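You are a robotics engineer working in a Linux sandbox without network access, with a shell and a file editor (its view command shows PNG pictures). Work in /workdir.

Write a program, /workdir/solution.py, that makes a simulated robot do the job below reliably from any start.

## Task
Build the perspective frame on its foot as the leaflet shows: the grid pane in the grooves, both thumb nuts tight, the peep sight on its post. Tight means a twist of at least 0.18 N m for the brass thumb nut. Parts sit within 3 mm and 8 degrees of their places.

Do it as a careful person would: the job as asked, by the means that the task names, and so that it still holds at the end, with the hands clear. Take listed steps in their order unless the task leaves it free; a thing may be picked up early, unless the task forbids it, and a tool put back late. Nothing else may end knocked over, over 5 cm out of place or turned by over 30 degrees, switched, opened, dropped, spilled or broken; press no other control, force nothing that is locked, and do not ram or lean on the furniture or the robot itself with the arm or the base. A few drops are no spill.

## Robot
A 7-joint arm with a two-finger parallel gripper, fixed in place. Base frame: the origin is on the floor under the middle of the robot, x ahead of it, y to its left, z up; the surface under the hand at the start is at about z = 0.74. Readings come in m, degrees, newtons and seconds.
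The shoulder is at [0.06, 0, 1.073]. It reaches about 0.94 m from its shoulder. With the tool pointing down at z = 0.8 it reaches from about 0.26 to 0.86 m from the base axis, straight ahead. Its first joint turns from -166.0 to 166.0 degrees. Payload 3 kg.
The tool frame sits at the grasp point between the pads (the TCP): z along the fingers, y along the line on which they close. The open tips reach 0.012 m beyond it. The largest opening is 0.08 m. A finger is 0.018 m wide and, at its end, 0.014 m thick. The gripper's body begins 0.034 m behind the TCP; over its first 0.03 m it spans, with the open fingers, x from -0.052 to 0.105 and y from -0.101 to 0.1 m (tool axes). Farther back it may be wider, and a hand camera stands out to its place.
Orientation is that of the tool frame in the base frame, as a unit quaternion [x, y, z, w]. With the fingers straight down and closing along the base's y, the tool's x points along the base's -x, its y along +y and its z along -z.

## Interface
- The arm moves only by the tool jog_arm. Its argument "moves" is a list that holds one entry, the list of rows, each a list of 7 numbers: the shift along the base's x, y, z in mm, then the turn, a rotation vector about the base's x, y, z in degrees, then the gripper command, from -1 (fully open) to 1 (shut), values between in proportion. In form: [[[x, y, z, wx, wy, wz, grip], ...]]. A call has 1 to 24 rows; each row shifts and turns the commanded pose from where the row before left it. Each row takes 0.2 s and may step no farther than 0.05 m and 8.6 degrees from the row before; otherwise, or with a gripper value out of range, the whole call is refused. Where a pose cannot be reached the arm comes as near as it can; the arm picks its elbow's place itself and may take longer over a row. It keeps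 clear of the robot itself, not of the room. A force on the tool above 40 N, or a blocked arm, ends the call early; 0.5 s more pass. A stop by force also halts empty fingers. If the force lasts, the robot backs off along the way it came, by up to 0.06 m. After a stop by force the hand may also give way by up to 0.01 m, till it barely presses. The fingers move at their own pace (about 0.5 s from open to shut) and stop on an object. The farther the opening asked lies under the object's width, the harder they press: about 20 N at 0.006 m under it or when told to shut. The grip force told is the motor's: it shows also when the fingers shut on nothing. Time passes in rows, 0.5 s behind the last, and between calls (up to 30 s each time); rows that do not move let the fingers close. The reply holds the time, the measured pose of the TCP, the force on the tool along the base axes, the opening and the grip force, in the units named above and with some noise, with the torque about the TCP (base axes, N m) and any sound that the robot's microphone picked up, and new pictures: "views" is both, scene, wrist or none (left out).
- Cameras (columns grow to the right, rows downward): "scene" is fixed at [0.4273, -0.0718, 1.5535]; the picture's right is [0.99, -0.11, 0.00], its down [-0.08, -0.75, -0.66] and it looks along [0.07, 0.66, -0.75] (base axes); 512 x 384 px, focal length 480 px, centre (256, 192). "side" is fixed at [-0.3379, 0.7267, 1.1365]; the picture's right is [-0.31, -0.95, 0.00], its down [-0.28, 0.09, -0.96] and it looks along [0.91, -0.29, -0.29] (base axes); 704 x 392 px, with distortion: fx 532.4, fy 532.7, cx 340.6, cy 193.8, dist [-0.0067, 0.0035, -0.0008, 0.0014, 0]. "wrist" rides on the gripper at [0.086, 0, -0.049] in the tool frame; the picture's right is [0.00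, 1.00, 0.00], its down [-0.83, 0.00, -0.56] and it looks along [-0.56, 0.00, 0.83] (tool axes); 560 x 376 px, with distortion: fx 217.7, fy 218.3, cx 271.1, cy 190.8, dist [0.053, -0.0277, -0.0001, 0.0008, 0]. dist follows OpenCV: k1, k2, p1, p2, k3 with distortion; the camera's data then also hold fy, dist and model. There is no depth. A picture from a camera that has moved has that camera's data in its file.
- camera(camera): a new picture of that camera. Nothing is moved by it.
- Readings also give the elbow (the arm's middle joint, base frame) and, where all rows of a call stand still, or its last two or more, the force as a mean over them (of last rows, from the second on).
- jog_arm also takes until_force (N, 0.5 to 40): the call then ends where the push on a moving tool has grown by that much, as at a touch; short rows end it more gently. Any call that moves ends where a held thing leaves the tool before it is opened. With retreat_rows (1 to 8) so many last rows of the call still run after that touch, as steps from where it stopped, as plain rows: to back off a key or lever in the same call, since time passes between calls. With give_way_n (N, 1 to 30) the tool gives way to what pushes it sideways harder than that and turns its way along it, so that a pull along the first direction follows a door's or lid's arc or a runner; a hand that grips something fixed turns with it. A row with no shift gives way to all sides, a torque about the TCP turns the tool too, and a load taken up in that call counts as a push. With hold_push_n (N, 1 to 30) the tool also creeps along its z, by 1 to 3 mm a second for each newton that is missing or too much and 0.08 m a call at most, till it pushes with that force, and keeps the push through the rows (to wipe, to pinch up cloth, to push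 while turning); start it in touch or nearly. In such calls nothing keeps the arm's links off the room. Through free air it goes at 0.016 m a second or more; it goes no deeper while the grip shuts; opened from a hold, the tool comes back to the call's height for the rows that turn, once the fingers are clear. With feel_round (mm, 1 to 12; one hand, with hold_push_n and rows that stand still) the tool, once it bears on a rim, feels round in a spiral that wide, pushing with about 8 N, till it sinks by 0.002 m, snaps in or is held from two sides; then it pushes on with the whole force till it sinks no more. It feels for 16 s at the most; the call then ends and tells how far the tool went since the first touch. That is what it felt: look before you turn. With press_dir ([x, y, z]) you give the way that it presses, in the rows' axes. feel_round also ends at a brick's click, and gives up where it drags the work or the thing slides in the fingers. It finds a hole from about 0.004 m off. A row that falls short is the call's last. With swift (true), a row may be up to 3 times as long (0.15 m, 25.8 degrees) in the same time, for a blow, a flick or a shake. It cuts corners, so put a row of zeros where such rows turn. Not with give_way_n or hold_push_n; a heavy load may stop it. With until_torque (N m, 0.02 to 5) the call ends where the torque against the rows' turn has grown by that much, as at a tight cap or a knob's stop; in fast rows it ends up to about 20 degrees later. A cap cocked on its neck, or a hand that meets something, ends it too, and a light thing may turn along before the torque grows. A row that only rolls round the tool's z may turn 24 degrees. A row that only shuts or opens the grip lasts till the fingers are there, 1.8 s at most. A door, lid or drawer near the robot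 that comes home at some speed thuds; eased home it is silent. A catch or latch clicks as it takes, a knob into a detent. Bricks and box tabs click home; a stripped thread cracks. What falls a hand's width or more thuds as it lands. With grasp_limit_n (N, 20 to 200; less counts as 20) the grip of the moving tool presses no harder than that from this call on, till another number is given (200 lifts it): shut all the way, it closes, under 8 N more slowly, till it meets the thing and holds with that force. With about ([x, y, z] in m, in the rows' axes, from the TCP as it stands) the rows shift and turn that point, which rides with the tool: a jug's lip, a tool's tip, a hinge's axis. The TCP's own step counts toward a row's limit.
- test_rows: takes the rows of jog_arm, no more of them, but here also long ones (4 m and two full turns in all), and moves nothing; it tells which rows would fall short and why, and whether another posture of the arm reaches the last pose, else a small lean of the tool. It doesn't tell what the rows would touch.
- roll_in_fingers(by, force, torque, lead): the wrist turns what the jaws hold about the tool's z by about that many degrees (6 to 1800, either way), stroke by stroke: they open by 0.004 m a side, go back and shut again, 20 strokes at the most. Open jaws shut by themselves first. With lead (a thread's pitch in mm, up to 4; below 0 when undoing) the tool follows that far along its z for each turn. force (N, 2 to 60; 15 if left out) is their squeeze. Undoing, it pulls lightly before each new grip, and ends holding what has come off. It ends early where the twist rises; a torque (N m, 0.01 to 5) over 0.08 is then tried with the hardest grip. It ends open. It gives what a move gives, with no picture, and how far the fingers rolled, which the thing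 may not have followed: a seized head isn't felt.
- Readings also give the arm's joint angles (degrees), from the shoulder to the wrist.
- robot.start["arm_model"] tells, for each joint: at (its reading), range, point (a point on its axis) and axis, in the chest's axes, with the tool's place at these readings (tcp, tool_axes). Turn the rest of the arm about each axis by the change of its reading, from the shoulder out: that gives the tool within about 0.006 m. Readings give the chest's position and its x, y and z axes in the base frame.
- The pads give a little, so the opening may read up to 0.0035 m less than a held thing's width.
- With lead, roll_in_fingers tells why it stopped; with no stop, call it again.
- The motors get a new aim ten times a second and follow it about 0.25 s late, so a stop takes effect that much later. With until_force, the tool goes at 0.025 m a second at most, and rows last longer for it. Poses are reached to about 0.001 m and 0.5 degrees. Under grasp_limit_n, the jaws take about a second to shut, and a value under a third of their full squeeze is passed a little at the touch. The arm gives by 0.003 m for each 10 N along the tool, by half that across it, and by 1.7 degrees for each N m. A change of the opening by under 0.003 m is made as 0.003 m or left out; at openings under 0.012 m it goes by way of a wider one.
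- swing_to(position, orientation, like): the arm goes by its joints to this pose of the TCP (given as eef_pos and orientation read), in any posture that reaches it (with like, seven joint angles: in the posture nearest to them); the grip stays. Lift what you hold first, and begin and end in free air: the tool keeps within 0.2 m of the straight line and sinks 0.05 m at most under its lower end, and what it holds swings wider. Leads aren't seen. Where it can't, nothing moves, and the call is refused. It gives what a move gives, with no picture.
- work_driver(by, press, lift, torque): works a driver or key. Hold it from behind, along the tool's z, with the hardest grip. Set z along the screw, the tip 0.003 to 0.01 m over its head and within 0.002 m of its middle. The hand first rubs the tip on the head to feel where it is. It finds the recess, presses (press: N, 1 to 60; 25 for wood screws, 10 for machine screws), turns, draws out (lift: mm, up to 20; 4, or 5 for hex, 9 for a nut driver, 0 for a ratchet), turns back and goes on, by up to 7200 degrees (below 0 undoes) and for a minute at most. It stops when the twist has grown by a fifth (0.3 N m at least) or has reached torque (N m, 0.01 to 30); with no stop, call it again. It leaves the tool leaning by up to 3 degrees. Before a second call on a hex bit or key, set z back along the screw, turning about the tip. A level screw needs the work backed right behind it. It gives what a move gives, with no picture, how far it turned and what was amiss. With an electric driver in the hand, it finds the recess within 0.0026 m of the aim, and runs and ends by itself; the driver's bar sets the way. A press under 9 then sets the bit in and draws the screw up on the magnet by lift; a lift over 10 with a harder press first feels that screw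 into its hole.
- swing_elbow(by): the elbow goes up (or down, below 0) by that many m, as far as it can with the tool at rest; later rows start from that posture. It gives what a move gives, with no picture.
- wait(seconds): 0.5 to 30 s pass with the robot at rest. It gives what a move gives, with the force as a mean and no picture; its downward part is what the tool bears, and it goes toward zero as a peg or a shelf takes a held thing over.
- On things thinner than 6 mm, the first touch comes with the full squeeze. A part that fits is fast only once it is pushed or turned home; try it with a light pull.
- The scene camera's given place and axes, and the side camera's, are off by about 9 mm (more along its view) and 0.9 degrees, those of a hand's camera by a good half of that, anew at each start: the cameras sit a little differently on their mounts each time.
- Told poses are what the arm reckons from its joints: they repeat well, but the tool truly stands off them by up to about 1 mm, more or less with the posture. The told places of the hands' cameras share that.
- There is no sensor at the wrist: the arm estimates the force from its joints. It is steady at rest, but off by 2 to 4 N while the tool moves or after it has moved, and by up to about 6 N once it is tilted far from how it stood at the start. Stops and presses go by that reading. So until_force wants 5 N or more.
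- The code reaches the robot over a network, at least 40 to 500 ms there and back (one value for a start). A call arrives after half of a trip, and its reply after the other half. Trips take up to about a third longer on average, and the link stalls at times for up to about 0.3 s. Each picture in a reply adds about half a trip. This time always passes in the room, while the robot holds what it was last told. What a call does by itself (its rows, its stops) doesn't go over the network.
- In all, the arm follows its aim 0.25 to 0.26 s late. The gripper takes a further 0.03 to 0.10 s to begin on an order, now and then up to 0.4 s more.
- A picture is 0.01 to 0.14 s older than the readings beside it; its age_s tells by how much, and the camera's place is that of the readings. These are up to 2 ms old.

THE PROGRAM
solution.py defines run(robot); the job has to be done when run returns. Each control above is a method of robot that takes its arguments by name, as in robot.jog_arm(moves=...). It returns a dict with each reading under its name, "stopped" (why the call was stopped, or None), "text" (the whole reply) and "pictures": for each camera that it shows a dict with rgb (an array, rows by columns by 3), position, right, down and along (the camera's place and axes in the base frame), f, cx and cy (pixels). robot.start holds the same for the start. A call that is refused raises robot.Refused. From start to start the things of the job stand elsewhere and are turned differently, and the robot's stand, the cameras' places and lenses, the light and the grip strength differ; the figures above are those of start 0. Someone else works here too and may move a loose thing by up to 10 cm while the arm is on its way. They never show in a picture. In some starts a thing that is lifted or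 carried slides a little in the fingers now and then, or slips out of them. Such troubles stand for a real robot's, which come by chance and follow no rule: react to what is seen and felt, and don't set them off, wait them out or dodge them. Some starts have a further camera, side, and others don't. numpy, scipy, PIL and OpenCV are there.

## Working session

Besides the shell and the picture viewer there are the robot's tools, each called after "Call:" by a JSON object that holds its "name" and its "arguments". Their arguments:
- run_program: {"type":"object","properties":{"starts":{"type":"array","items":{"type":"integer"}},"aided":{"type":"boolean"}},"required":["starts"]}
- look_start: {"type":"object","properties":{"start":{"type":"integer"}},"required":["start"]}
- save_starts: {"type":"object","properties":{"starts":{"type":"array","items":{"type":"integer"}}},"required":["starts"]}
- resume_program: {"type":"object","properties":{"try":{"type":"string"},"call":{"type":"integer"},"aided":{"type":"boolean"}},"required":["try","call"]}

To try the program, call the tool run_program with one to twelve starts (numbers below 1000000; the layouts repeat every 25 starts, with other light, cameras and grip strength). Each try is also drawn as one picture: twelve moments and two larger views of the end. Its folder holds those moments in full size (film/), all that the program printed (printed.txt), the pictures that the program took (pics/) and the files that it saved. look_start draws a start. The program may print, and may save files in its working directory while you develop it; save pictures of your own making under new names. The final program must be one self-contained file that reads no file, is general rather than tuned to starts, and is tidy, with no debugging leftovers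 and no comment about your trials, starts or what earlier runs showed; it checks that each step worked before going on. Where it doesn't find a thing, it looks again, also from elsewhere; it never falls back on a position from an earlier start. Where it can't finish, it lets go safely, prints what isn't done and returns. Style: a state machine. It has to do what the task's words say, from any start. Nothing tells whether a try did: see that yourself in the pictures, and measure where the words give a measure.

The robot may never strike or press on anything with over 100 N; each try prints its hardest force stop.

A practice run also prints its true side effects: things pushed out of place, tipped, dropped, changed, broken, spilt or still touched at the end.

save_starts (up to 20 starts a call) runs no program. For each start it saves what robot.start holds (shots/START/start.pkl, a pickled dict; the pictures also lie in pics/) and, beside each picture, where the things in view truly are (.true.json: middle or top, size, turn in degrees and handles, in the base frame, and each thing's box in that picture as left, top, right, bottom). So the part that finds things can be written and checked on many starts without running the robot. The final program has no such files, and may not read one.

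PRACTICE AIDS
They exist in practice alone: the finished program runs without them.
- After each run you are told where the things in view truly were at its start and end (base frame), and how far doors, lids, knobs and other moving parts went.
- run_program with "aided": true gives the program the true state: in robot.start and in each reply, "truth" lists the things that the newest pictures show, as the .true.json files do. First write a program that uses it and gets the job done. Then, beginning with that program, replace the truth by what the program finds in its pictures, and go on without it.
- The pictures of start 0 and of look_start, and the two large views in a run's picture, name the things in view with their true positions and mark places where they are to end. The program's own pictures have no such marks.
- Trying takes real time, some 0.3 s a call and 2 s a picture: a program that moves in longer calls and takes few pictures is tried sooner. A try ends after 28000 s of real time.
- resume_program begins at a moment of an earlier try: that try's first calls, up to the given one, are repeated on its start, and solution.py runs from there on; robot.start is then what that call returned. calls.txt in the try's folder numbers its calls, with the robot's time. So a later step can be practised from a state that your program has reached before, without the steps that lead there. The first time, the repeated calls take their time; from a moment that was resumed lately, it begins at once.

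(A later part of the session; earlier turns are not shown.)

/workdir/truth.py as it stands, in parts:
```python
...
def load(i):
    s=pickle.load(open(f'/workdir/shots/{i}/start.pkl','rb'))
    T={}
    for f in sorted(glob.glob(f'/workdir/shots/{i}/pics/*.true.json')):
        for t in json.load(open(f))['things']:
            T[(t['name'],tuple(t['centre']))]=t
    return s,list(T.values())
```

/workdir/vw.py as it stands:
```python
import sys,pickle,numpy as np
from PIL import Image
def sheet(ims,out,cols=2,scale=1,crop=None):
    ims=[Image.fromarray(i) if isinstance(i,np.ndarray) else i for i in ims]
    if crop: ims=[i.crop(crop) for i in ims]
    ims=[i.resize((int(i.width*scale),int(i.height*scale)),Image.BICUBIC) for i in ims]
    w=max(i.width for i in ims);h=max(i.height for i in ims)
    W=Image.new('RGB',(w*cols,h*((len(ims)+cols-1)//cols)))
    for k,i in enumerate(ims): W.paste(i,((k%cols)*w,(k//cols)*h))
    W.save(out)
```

View /workdir/v/a.png

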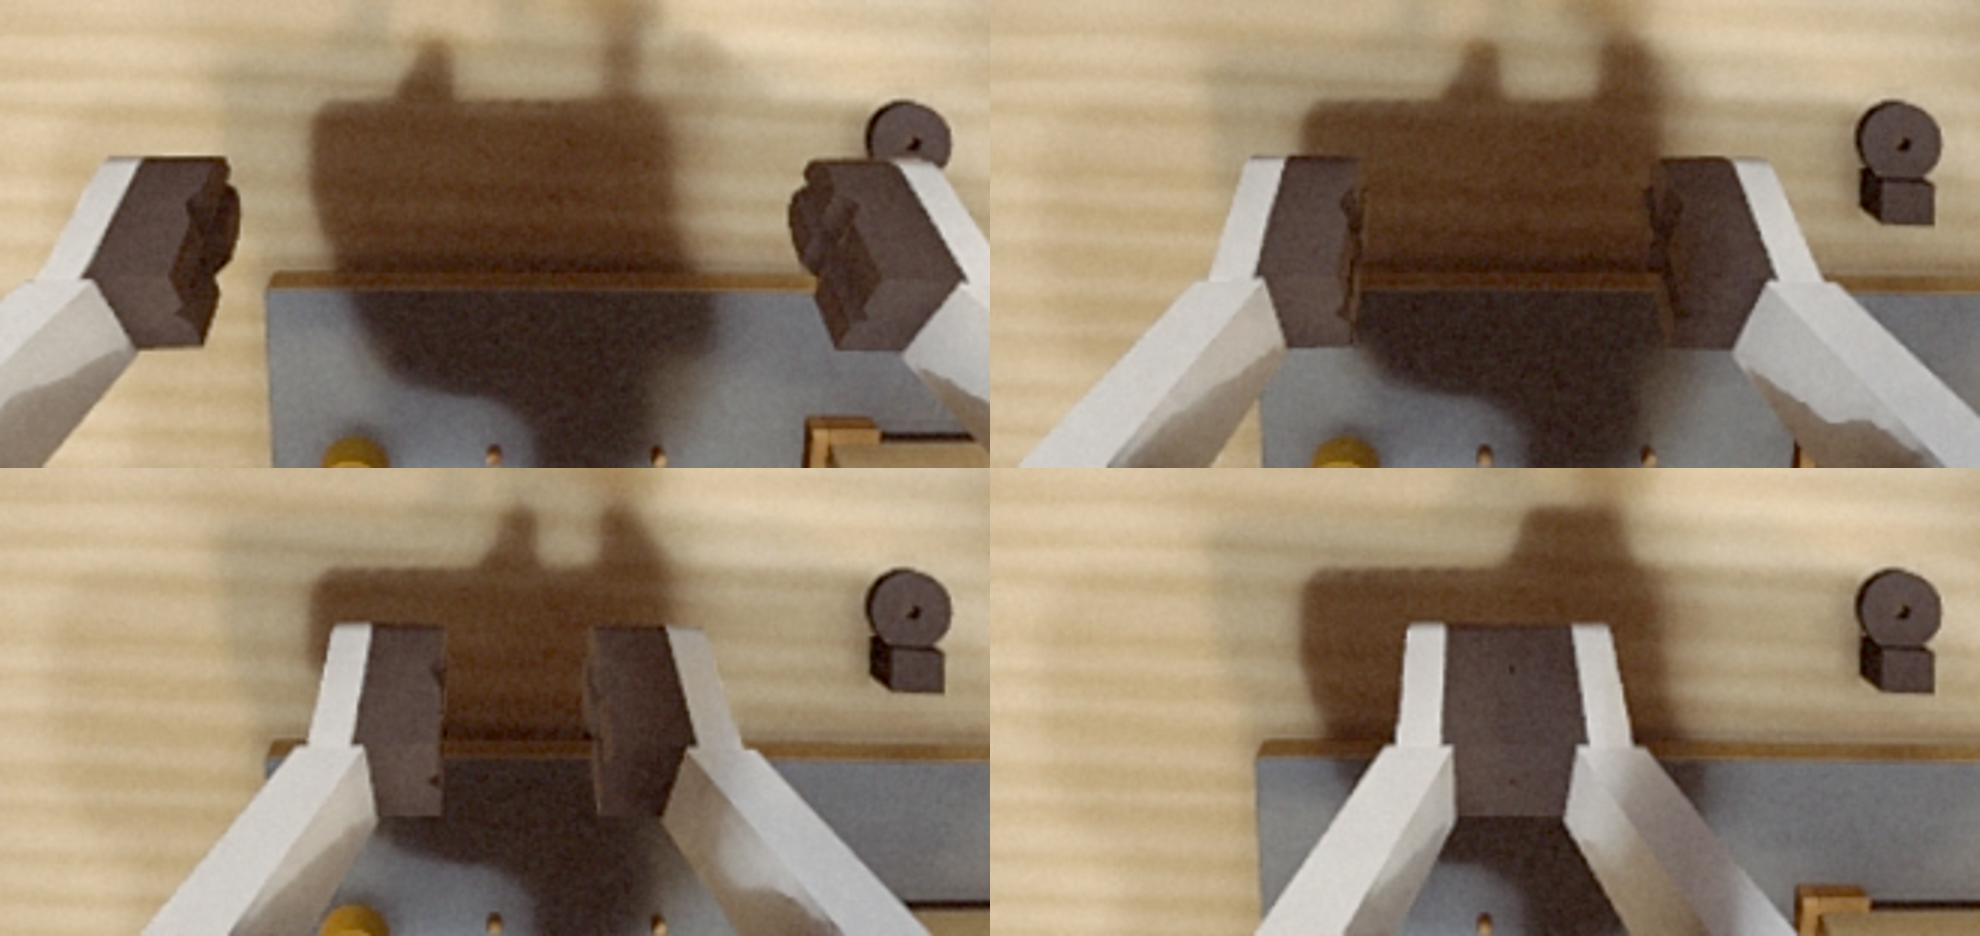

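View /workdir/v/b.png

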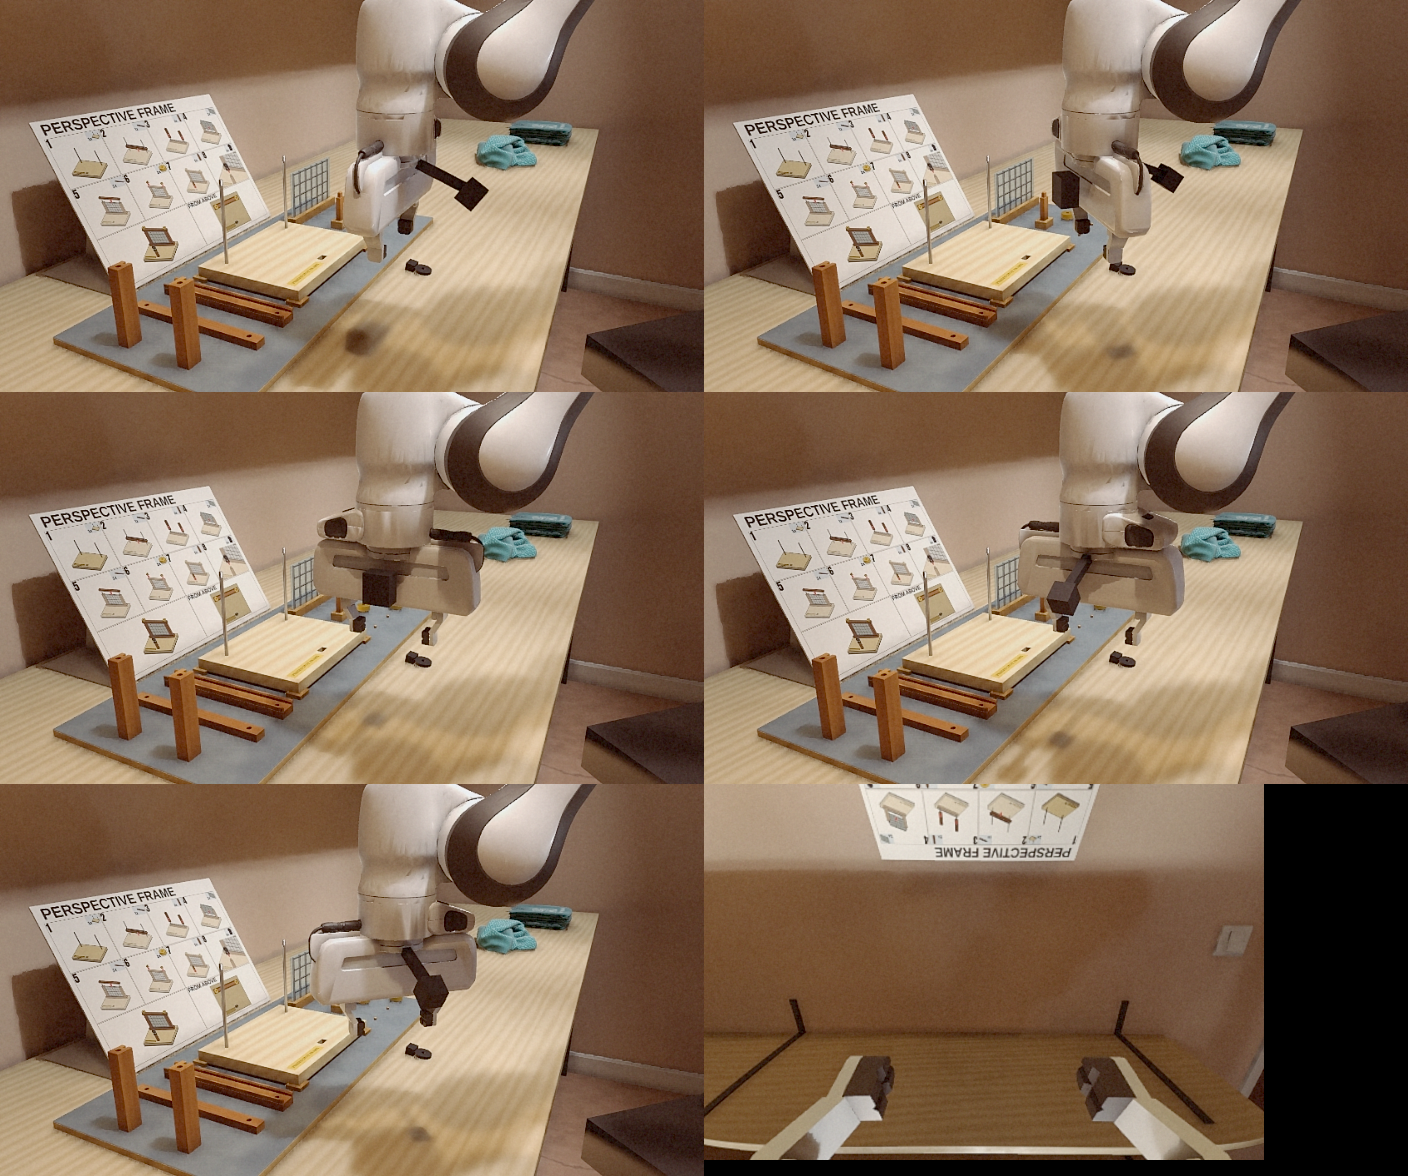

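```bash
mkdir -p /workdir/src; cd /workdir; cat > src/a_geometry.py <<'E'
import itertools
import math

import cv2
import numpy as np
from scipy.spatial.transform import Rotation

MM = 1e-3
X, Y, Z = np.eye(3)


# --------------------------------------------------------------------------------------
# Poses (4 x 4 matrices, metres) and solids
# --------------------------------------------------------------------------------------
def pose(position=(0, 0, 0), rotation=None):
    matrix = np.eye(4)
    matrix[:3, 3] = position
    if rotation is not None:
        matrix[:3, :3] = rotation
    return matrix


def shift(x=0.0, y=0.0, z=0.0):
    return pose((x, y, z))


def turn(axis, degrees):
    vector = np.asarray(axis, float) * math.radians(degrees)
    return pose(rotation=cv2.Rodrigues(vector)[0])


def inverse(matrix):
    back = matrix[:3, :3].T
    return pose(-back @ matrix[:3, 3], back)


def carry(matrix, points):
    return points @ matrix[:3, :3].T + matrix[:3, 3]


def rotation_vector(rotation):
    return Rotation.from_matrix(rotation[:3, :3]).as_rotvec()


def nudge(matrix, step):
    """The pose shifted by step[:3] and turned by step[3:], both in its own axes."""
    return matrix @ pose(step[:3], cv2.Rodrigues(np.array(step[3:], float))[0])


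def offset(first, second):
    """The step that nudges the first pose onto the second."""
    between = inverse(first) @ second
    return np.r_[between[:3, 3], rotation_vector(between)]


def unit(vector):
    return vector / np.maximum(np.linalg.norm(vector, axis=-1, keepdims=True), 1e-12)


def angle_between(first, second):
    return math.degrees(math.acos(np.clip(unit(first) @ unit(second), -1, 1)))


def rectangle(x0, x1, y0, y1):
    return np.array([[x0, y0], [x1, y0], [x1, y1], [x0, y1]], float)


def centred(width, depth, x=0.0, y=0.0):
    return rectangle(x - width / 2, x + width / 2, y - depth / 2, y + depth / 2)


def ring(diameter, x=0.0, y=0.0, sides=20):
    angles = np.arange(sides) * 2 * np.pi / sides
    return np.c_[x + diameter / 2 * np.cos(angles), y + diameter / 2 * np.sin(angles)]


ALONG_X = pose(rotation=np.c_[Y, Z, X])
ALONG_Y = pose(rotation=np.c_[X, Z, -Y])


class Shape:
    """A rigid thing as convex solids plus the lines that show on it. Sizes are given in mm."""

    def __init__(self, spacing=2.0):
        self.spacing = spacing
        self.solids = []
        self.corners = []
        self.lines = []

    def solid(self, outline, low, high, frame=np.eye(4)):
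        sides = np.roll(outline, -1, 0) - outline
        outward = unit(np.c_[sides[:, 1], -sides[:, 0], np.zeros(len(sides))])
        normals = np.vstack([outward, Z, -Z]) @ frame[:3, :3].T
        reach = np.r_[np.sum(outward[:, :2] * outline, 1), high, -low] * MM
        self.solids.append((normals, reach + normals @ frame[:3, 3]))
        corners = np.vstack([np.c_[outline, np.full(len(outline), z)] for z in (low, high)])
        self.corners.append(carry(frame, corners * MM))
        return self

    def line(self, start, end, first, second, frame=np.eye(4), kind=0):
        """A line between two faces. Kind 0 is a crease, 1 shows only in outline, 2 is a dark stroke."""
        start, end = np.array(start, float), np.array(end, float)
        count = max(1, round(np.linalg.norm(end - start) / self.spacing))
        points = start + (np.arange(count)[:, None] + 0.5) / count * (end - start)
        axes = np.array([unit(end - start), first, second]) @ frame[:3, :3].T
        self.lines.append(np.c_[carry(frame, points * MM), np.tile(np.r_[axes.ravel(), kind], (count, 1))])
        return self

    def mark(self, outline, level, facing=1, frame=np.eye(4)):
        for start, end in zip(outline, np.roll(outline, -1, 0)):
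            self.line((*start, level), (*end, level), facing * Z, facing * Z, frame)
        return self

    def prism(self, outline, low, high, frame=np.eye(4), pieces=None, ends=(True, True)):
        for piece in [outline] if pieces is None else pieces:
            self.solid(piece, low, high, frame)
        following = np.roll(outline, -1, 0)
        sides = following - outline
        outward = unit(np.c_[sides[:, 1], -sides[:, 0], np.zeros(len(sides))])
        for k, (start, end) in enumerate(zip(outline, following)):
            for level, cap, shown in ((low, -Z, ends[0]), (high, Z, ends[1])):
                if shown:
                    self.line((*start, level), (*end, level), outward[k], cap, frame)
            rounded = outward[k] @ outward[k - 1] > 0.8
            self.line((*start, low), (*start, high), outward[k], outward[k - 1], frame, int(rounded))
        return self

    def finish(self):
        table = np.vstack(self.lines) if self.lines else np.zeros((0, 13))
        self.points, self.tangents, self.first, self.second = (table[:, k:k + 3] for k in (0, 3, 6, 9))
        self.kinds = table[:, 12].astype(int)
        self.hull = np.vstack(self.corners) if self.corners else self.points
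        self.middle = (self.hull.min(0) + self.hull.max(0)) / 2
        self.radius = np.linalg.norm(self.hull - self.middle, axis=1).max()
        return self

    def blocks(self, eye, points, margin=0.25 * MM):
        """Which of the points this shape hides from the eye (both in the shape's own axes)."""
        hidden = np.zeros(len(points), bool)
        rays = points - eye
        along = np.clip(rays @ (self.middle - eye) / np.sum(rays * rays, 1), 0, 1)
        near = np.flatnonzero(np.linalg.norm(eye + along[:, None] * rays - self.middle, axis=1) < self.radius + abs(margin))
        if not len(near):
            return hidden
        for normals, reach in self.solids:
            slope = rays[near] @ normals.T
            slope[np.abs(slope) < 1e-12] = 1e-12
            meet = (reach - margin - normals @ eye) / slope
            enter = np.where(slope < 0, meet, 0).max(1)
            leave = np.where(slope > 0, meet, 1).min(1)
            hidden[near] |= enter < leave
        return hidden
E
cat > geo0.py <<'E'
import pickle,sys
exec(open('/workdir/src/a_geometry.py').read())
from vw import sheet
np.set_printoptions(precision=3,suppress=True,linewidth=200)
class Pic:
    def __init__(s,r):
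        w=r['pictures']['wrist']; s.rgb=w['rgb']; s.w=w
        s.tool=pose(r['eef_pos'],Rotation.from_quat(r['orientation']).as_matrix()); s.opening=r['opening']
        s.img=np.log(cv2.GaussianBlur(s.rgb.astype(np.float32),(0,0),0.6)+25)
    def proj(s,P):
        w=s.w; k1,k2,p1,p2,k3=w['dist']; z=np.maximum(P[:,2],1e-3); x=P[:,0]/z;y=P[:,1]/z;r2=x*x+y*y
        g=1+k1*r2+k2*r2*r2
        uv=np.c_[w['f']*(x*g+2*p1*x*y+p2*(r2+2*x*x))+w['cx'], w['fy']*(y*g+p1*(r2+2*y*y)+2*p2*x*y)+w['cy']]
        ok=(P[:,2]>0.02)&(r2<1.3**2)&(uv[:,0]>4)&(uv[:,0]<555)&(uv[:,1]>4)&(uv[:,1]<371)
        return uv,ok
    def ray(s,uv):
        w=s.w; K=np.array([[w['f'],0,w['cx']],[0,w['fy'],w['cy']],[0,0,1]])
        p=cv2.undistortPointsIter(np.array(uv,float).reshape(-1,1,2),K,w['dist'],None,None,(3,50,1e-9)).reshape(-1,2)
        return np.c_[p,np.ones(len(p))]
a=math.radians(34.2)
MOUNT0=pose((0.0858,0,-0.0484),np.c_[Y,[-math.cos(a),0,-math.sin(a)],[-math.sin(a),0,math.cos(a)]])
def visible(shape,T,pic,cam,occ):
    eye=carry(inverse(T),cam[:3,3][None])[0]
    d=eye-shape.points; f1=np.sum(d*shape.first,1)>0; f2=np.sum(d*shape.second,1)>0
    ok=np.where(shape.kinds==1,f1!=f2,f1|f2)
    W=carry(T,shape.points); uv,o=pic.proj(carry(inverse(cam),W)); ok&=o
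    i=np.flatnonzero(ok)
    for sh,To,m in occ:
        if not len(i): break
        iv=inverse(To); i=i[~sh.blocks(carry(iv,cam[:3,3][None])[0],carry(iv,W[i]),m)]
    return i
def measure(pic,uv,n,L,kinds):
    s=np.arange(-L-1,L+1.01,0.5); t=np.c_[-n[:,1],n[:,0]]
    prof=0
    for k in (-1,0,1):
        m=(uv[:,None]+s[None,:,None]*n[:,None]+k*t[:,None]).astype(np.float32)
        prof=prof+cv2.remap(pic.img,m[...,0],m[...,1],cv2.INTER_CUBIC,borderMode=cv2.BORDER_REPLICATE)/3
    g=np.linalg.norm(prof[:,2:]-prof[:,:-2],axis=2)
    rid=np.zeros_like(g); lum=prof.mean(2); rid[:,2:-2]=np.maximum(0,(lum[:,:-6]+lum[:,6:])/2-lum[:,3:-3]-0.25*abs(lum[:,:-6]-lum[:,6:]))
    g=np.where(kinds[:,None]==2,rid,g); s=s[1:-1]
    pk=(g[:,1:-1]>=g[:,:-2])&(g[:,1:-1]>g[:,2:])
    sc=np.where(pk,np.minimum(g[:,1:-1],0.25)*np.exp(-0.5*(s[1:-1]/(0.6*L))**2),0); j=sc.argmax(1); r=np.arange(len(j))
    a,b,c=g[r,j],g[r,j+1],g[r,j+2]
    off=s[j+1]+0.5*np.clip(0.5*(a-c)/np.minimum(a-2*b+c,-1e-9),-.5,.5)
    return off,np.where(sc[r,j]>0,b,0)
def fingers_occ(op):
    s=Shape()
    for sg in(1,-1):
        y=sorted([sg*(op*500-2),sg*(op*500+18)]); s.solid(rectangle(-12,12,*y),-14,14)
        y=sorted([sg*(op*500+4),sg*(op*500+32)]); s.solid(rectangle(-14,14,*y),-45,-8)
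    return s.finish()
def overlay(pic,cam,things,scale=2,occ=None,gam=0.7):
    im=cv2.resize((255*(pic.rgb/255.)**gam).astype(np.uint8),None,fx=scale,fy=scale,interpolation=cv2.INTER_CUBIC)
    occ=[(s,T,0.25*MM) for s,T in things]
    for s,T in things:
        i=visible(s,T,pic,cam,occ); uv,_=pic.proj(carry(inverse(cam)@T,s.points[i]))
        for u in (uv+0.5)*scale-0.5: cv2.circle(im,(int(round(u[0]*16)),int(round(u[1]*16))),12,(0,255,0),-1,cv2.LINE_AA,4)
    return im
E
cat > t1.py <<'E'
from geo0 import *
from scipy.optimize import least_squares
L=dict(pickle.load(open('runs/006_start0/log.pkl','rb')))
names=[n for n in L if n[0]=='c']; P={n:Pic(L[n]) for n in names}
B=shift(0.499,0.555,0.74)@turn(Z,-45)
sh=Shape(6).prism(centred(680,310),0,12).prism(centred(240,190),16,34).finish()
x=np.zeros(9)
def state(x): return nudge(MOUNT0,x[:6]),nudge(B,np.r_[x[6:8],0,0,0,x[8]])
for Lr in (12,10,8,6,4,3,2,2):
    M,T=state(x); obs=[]
    for n,p in P.items():
        cam=p.tool@M; i=visible(sh,T,p,cam,[(sh,T,.25*MM),(fingers_occ(p.opening),p.tool,0)])
        i=i[sh.points[i,2]>0.005]; i=i[abs(sh.points[i,2]-0.016)>0.001]
        C=inverse(cam)@T; uv,_=p.proj(carry(C,sh.points[i])); u2,_=p.proj(carry(C,sh.points[i]+1e-4*sh.tangents[i])); t=unit(u2-uv); nn=np.c_[-t[:,1],t[:,0]]
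        off,g=measure(p,uv,nn,Lr,sh.kinds[i]); k=g>0.08
        obs.append((p,i[k],(uv+off[:,None]*nn)[k],nn[k]))
    def res(x):
        M,T=state(x); return np.concatenate([np.sum((p.proj(carry(inverse(p.tool@M)@T,sh.points[i]))[0]-q)*nn,1) for p,i,q,nn in obs])
    r=least_squares(res,x,loss='cauchy',f_scale=Lr/5,x_scale=1e-3); x=r.x; print(Lr,x*1000,np.median(abs(r.fun)),len(r.fun))
M,T=state(x); pickle.dump((M,T),open('cal0.pkl','wb'))
sheet([overlay(P[n],P[n].tool@M,[(sh,T)],3) for n in ['c1']],'v/a.png',1)
E
python3 t1.py
```

```text
12 [-4.617 -1.867  5.417 -8.219  5.474 -5.282 -1.582  0.518  1.985] 0.8367947184821056 4602
10 [-4.879 -2.351  5.666 -9.64   6.008 -6.097 -1.724  0.52   2.308] 0.8131117828901147 4592
8 [ -4.891  -2.51    5.606 -10.39    6.026  -6.195  -1.725   0.5     2.358] 0.7808697793028128 4594
6 [ -4.871  -2.742   5.483 -11.504   5.992  -6.205  -1.732   0.463   2.301] 0.7258253186331798 4584
4 [ -4.699  -2.695   5.143 -12.199   5.529  -6.008  -1.74    0.446   1.949] 0.5922344960505438 4562
3 [ -4.521  -2.398   4.831 -11.84    5.075  -5.924  -1.697   0.443   1.667] 0.48998803458063467 4542
2 [ -4.552  -2.124   4.586 -11.414   5.102  -5.8    -1.616   0.44    1.494] 0.4105607623011318 4487
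2 [ -4.512  -2.099   4.552 -11.354   5.007  -5.828  -1.613   0.43    1.491] 0.4052493202716893 4428
```

```bash
cd /workdir; cat >> t1.py <<'E'
sheet([overlay(P[n],P[n].tool@M,[(sh,T)],2) for n in ['c0','c1','c3','c7']],'v/a.png',2,0.85)
E
python3 t1.py >/dev/null
```

```text
(no output)
```

View /workdir/v/a.png

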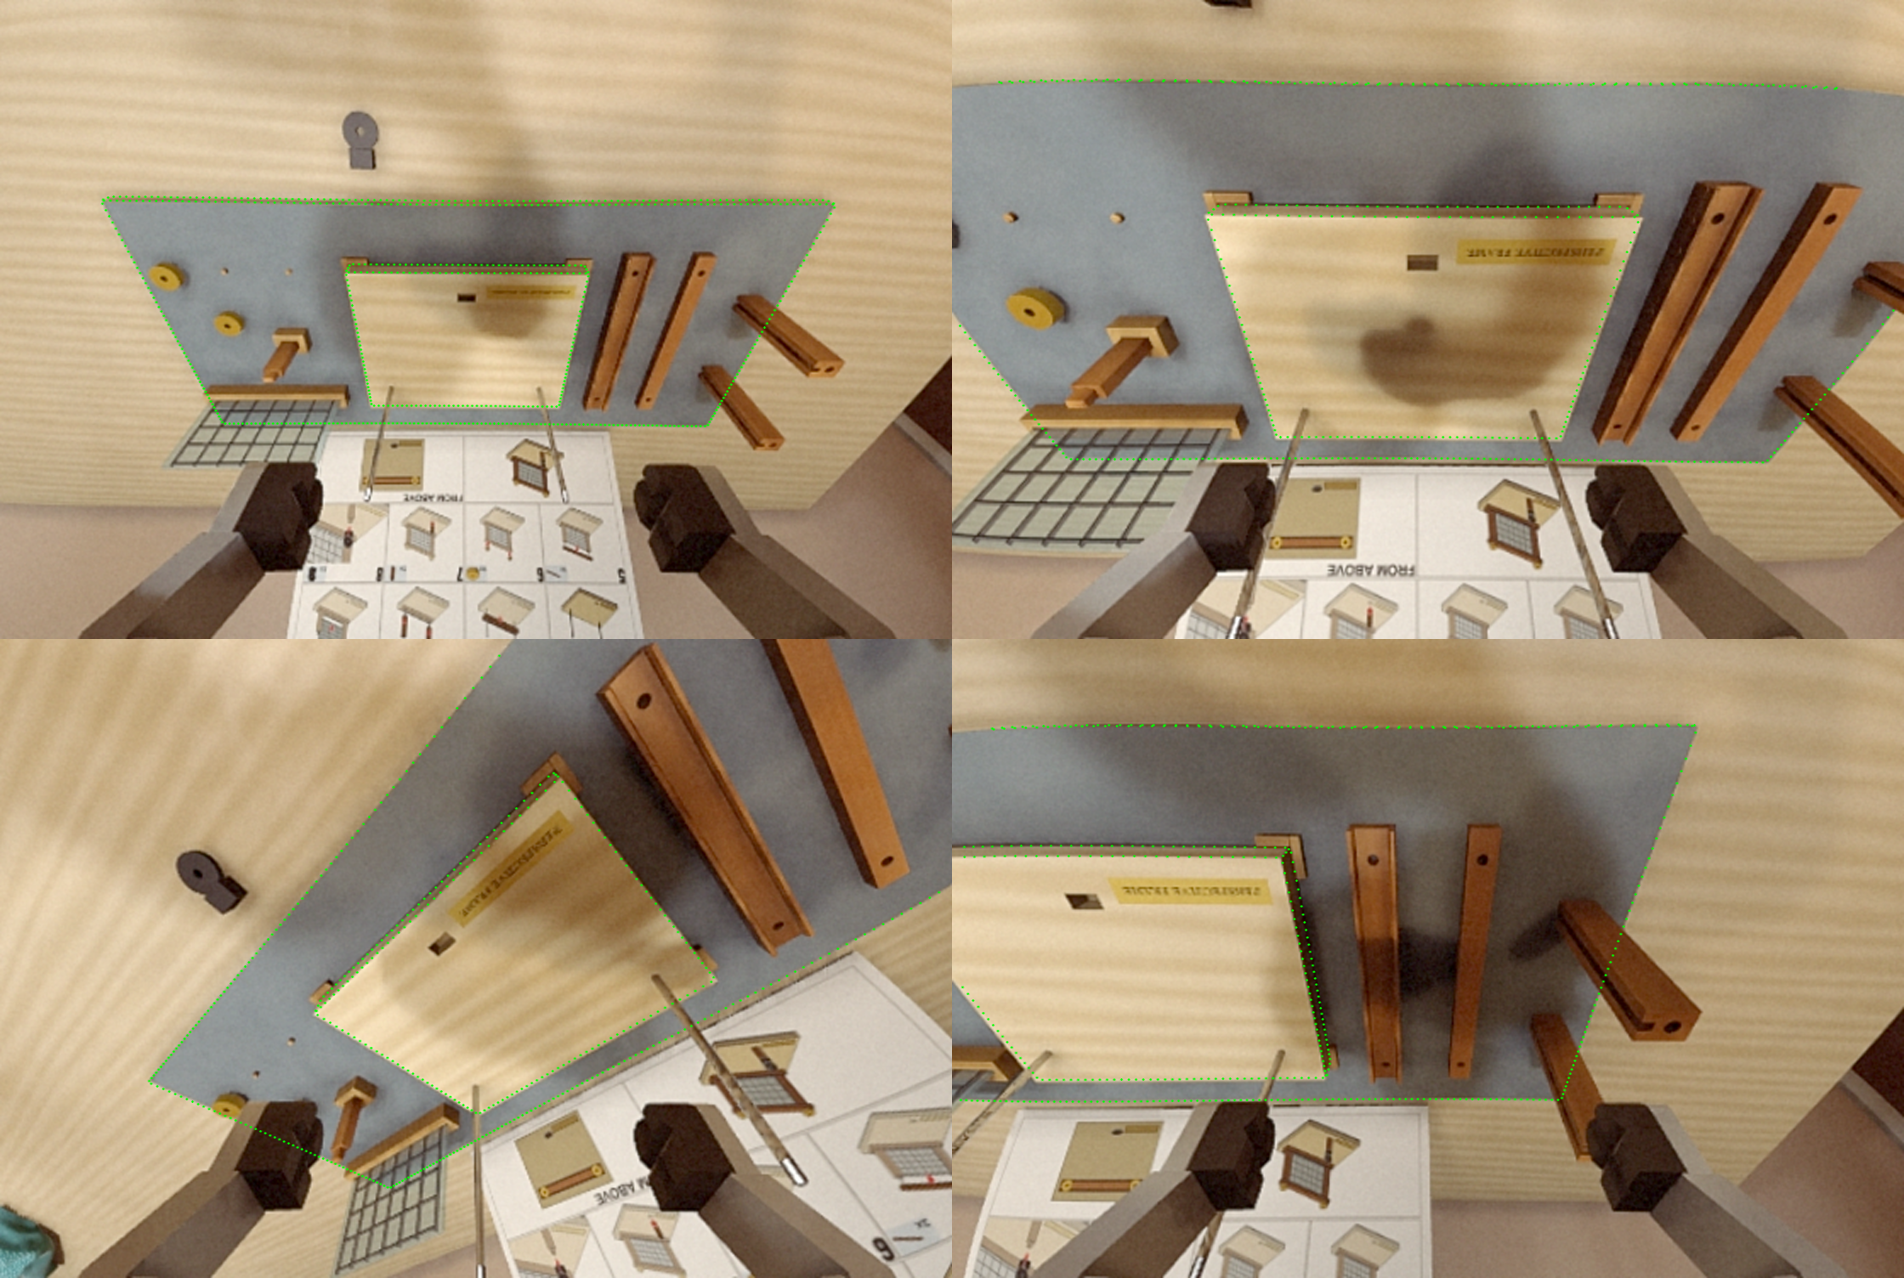

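```bash
cd /workdir; cat > t2.py <<'E'
from geo0 import *
L=dict(pickle.load(open('runs/006_start0/log.pkl','rb')))
names=[n for n in L if n[0]=='c']; P={n:Pic(L[n]) for n in names}
M,T=pickle.load(open('cal0.pkl','rb'))
def bp(n,u,v,z):
    p=P[n]; C=inverse(T)@p.tool@M; r=C[:3,:3]@p.ray([u,v])[0]; o=C[:3,3]; return (o+r*(z*MM-o[2])/r[2])*1000
f=lambda u,v,z,n='c1',ox=952,oy=0:print(bp(n,(u-ox+.5)/1.7-.5,(v-oy+.5)/1.7-.5,z))
f(1305,411,34);f(1534,412,34);f(1407,256,34);f(1438,270,34);f(1458,240,34);f(1609,264,34)
print('pegs');f(1010,217,17);f(1117,217,17)
print('socket');f(1107,323,28);f(1163,357,28)
print('rack');f(1022,413,28);f(1245,413,28)
print('corner');f(1204,192,22);f(1251,200,22)
print('hole');f(1373,860,24,'c7',952,639);f(1386,1065,24,'c7',952,639);f(1482,860,24,'c7',952,639);f(1459,1065,24,'c7',952,639)
g=lambda n:(255*(P[n].rgb/255.)**0.7).astype(np.uint8)
sheet([g(n) for n in ['c10','c11','c13','c14']],'v/a.png',2,1.7)
E
python3 t2.py
```

```text
[91.113 63.602 34.   ]
[-92.677  63.363  34.   ]
[  8.847 -71.264  34.   ]
[-10.131 -62.155  34.   ]
[-20.874 -81.419  34.   ]
[-112.346  -66.338   34.   ]
pegs
[246.852 -86.195  17.   ]
[182.627 -86.602  17.   ]
socket
[213.154 -17.067  28.   ]
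[187.016  12.804  28.   ]
rack
[322.772  72.51   28.   ]
[143.018  72.51   28.   ]
corner
[ 123.767 -103.412   22.   ]
[ 98.549 -99.404  22.   ]
hole
[-170.487  -90.203   24.   ]
[-170.737   91.422   24.   ]
[-235.337  -90.1     24.   ]
[-234.401   91.397   24.   ]
```

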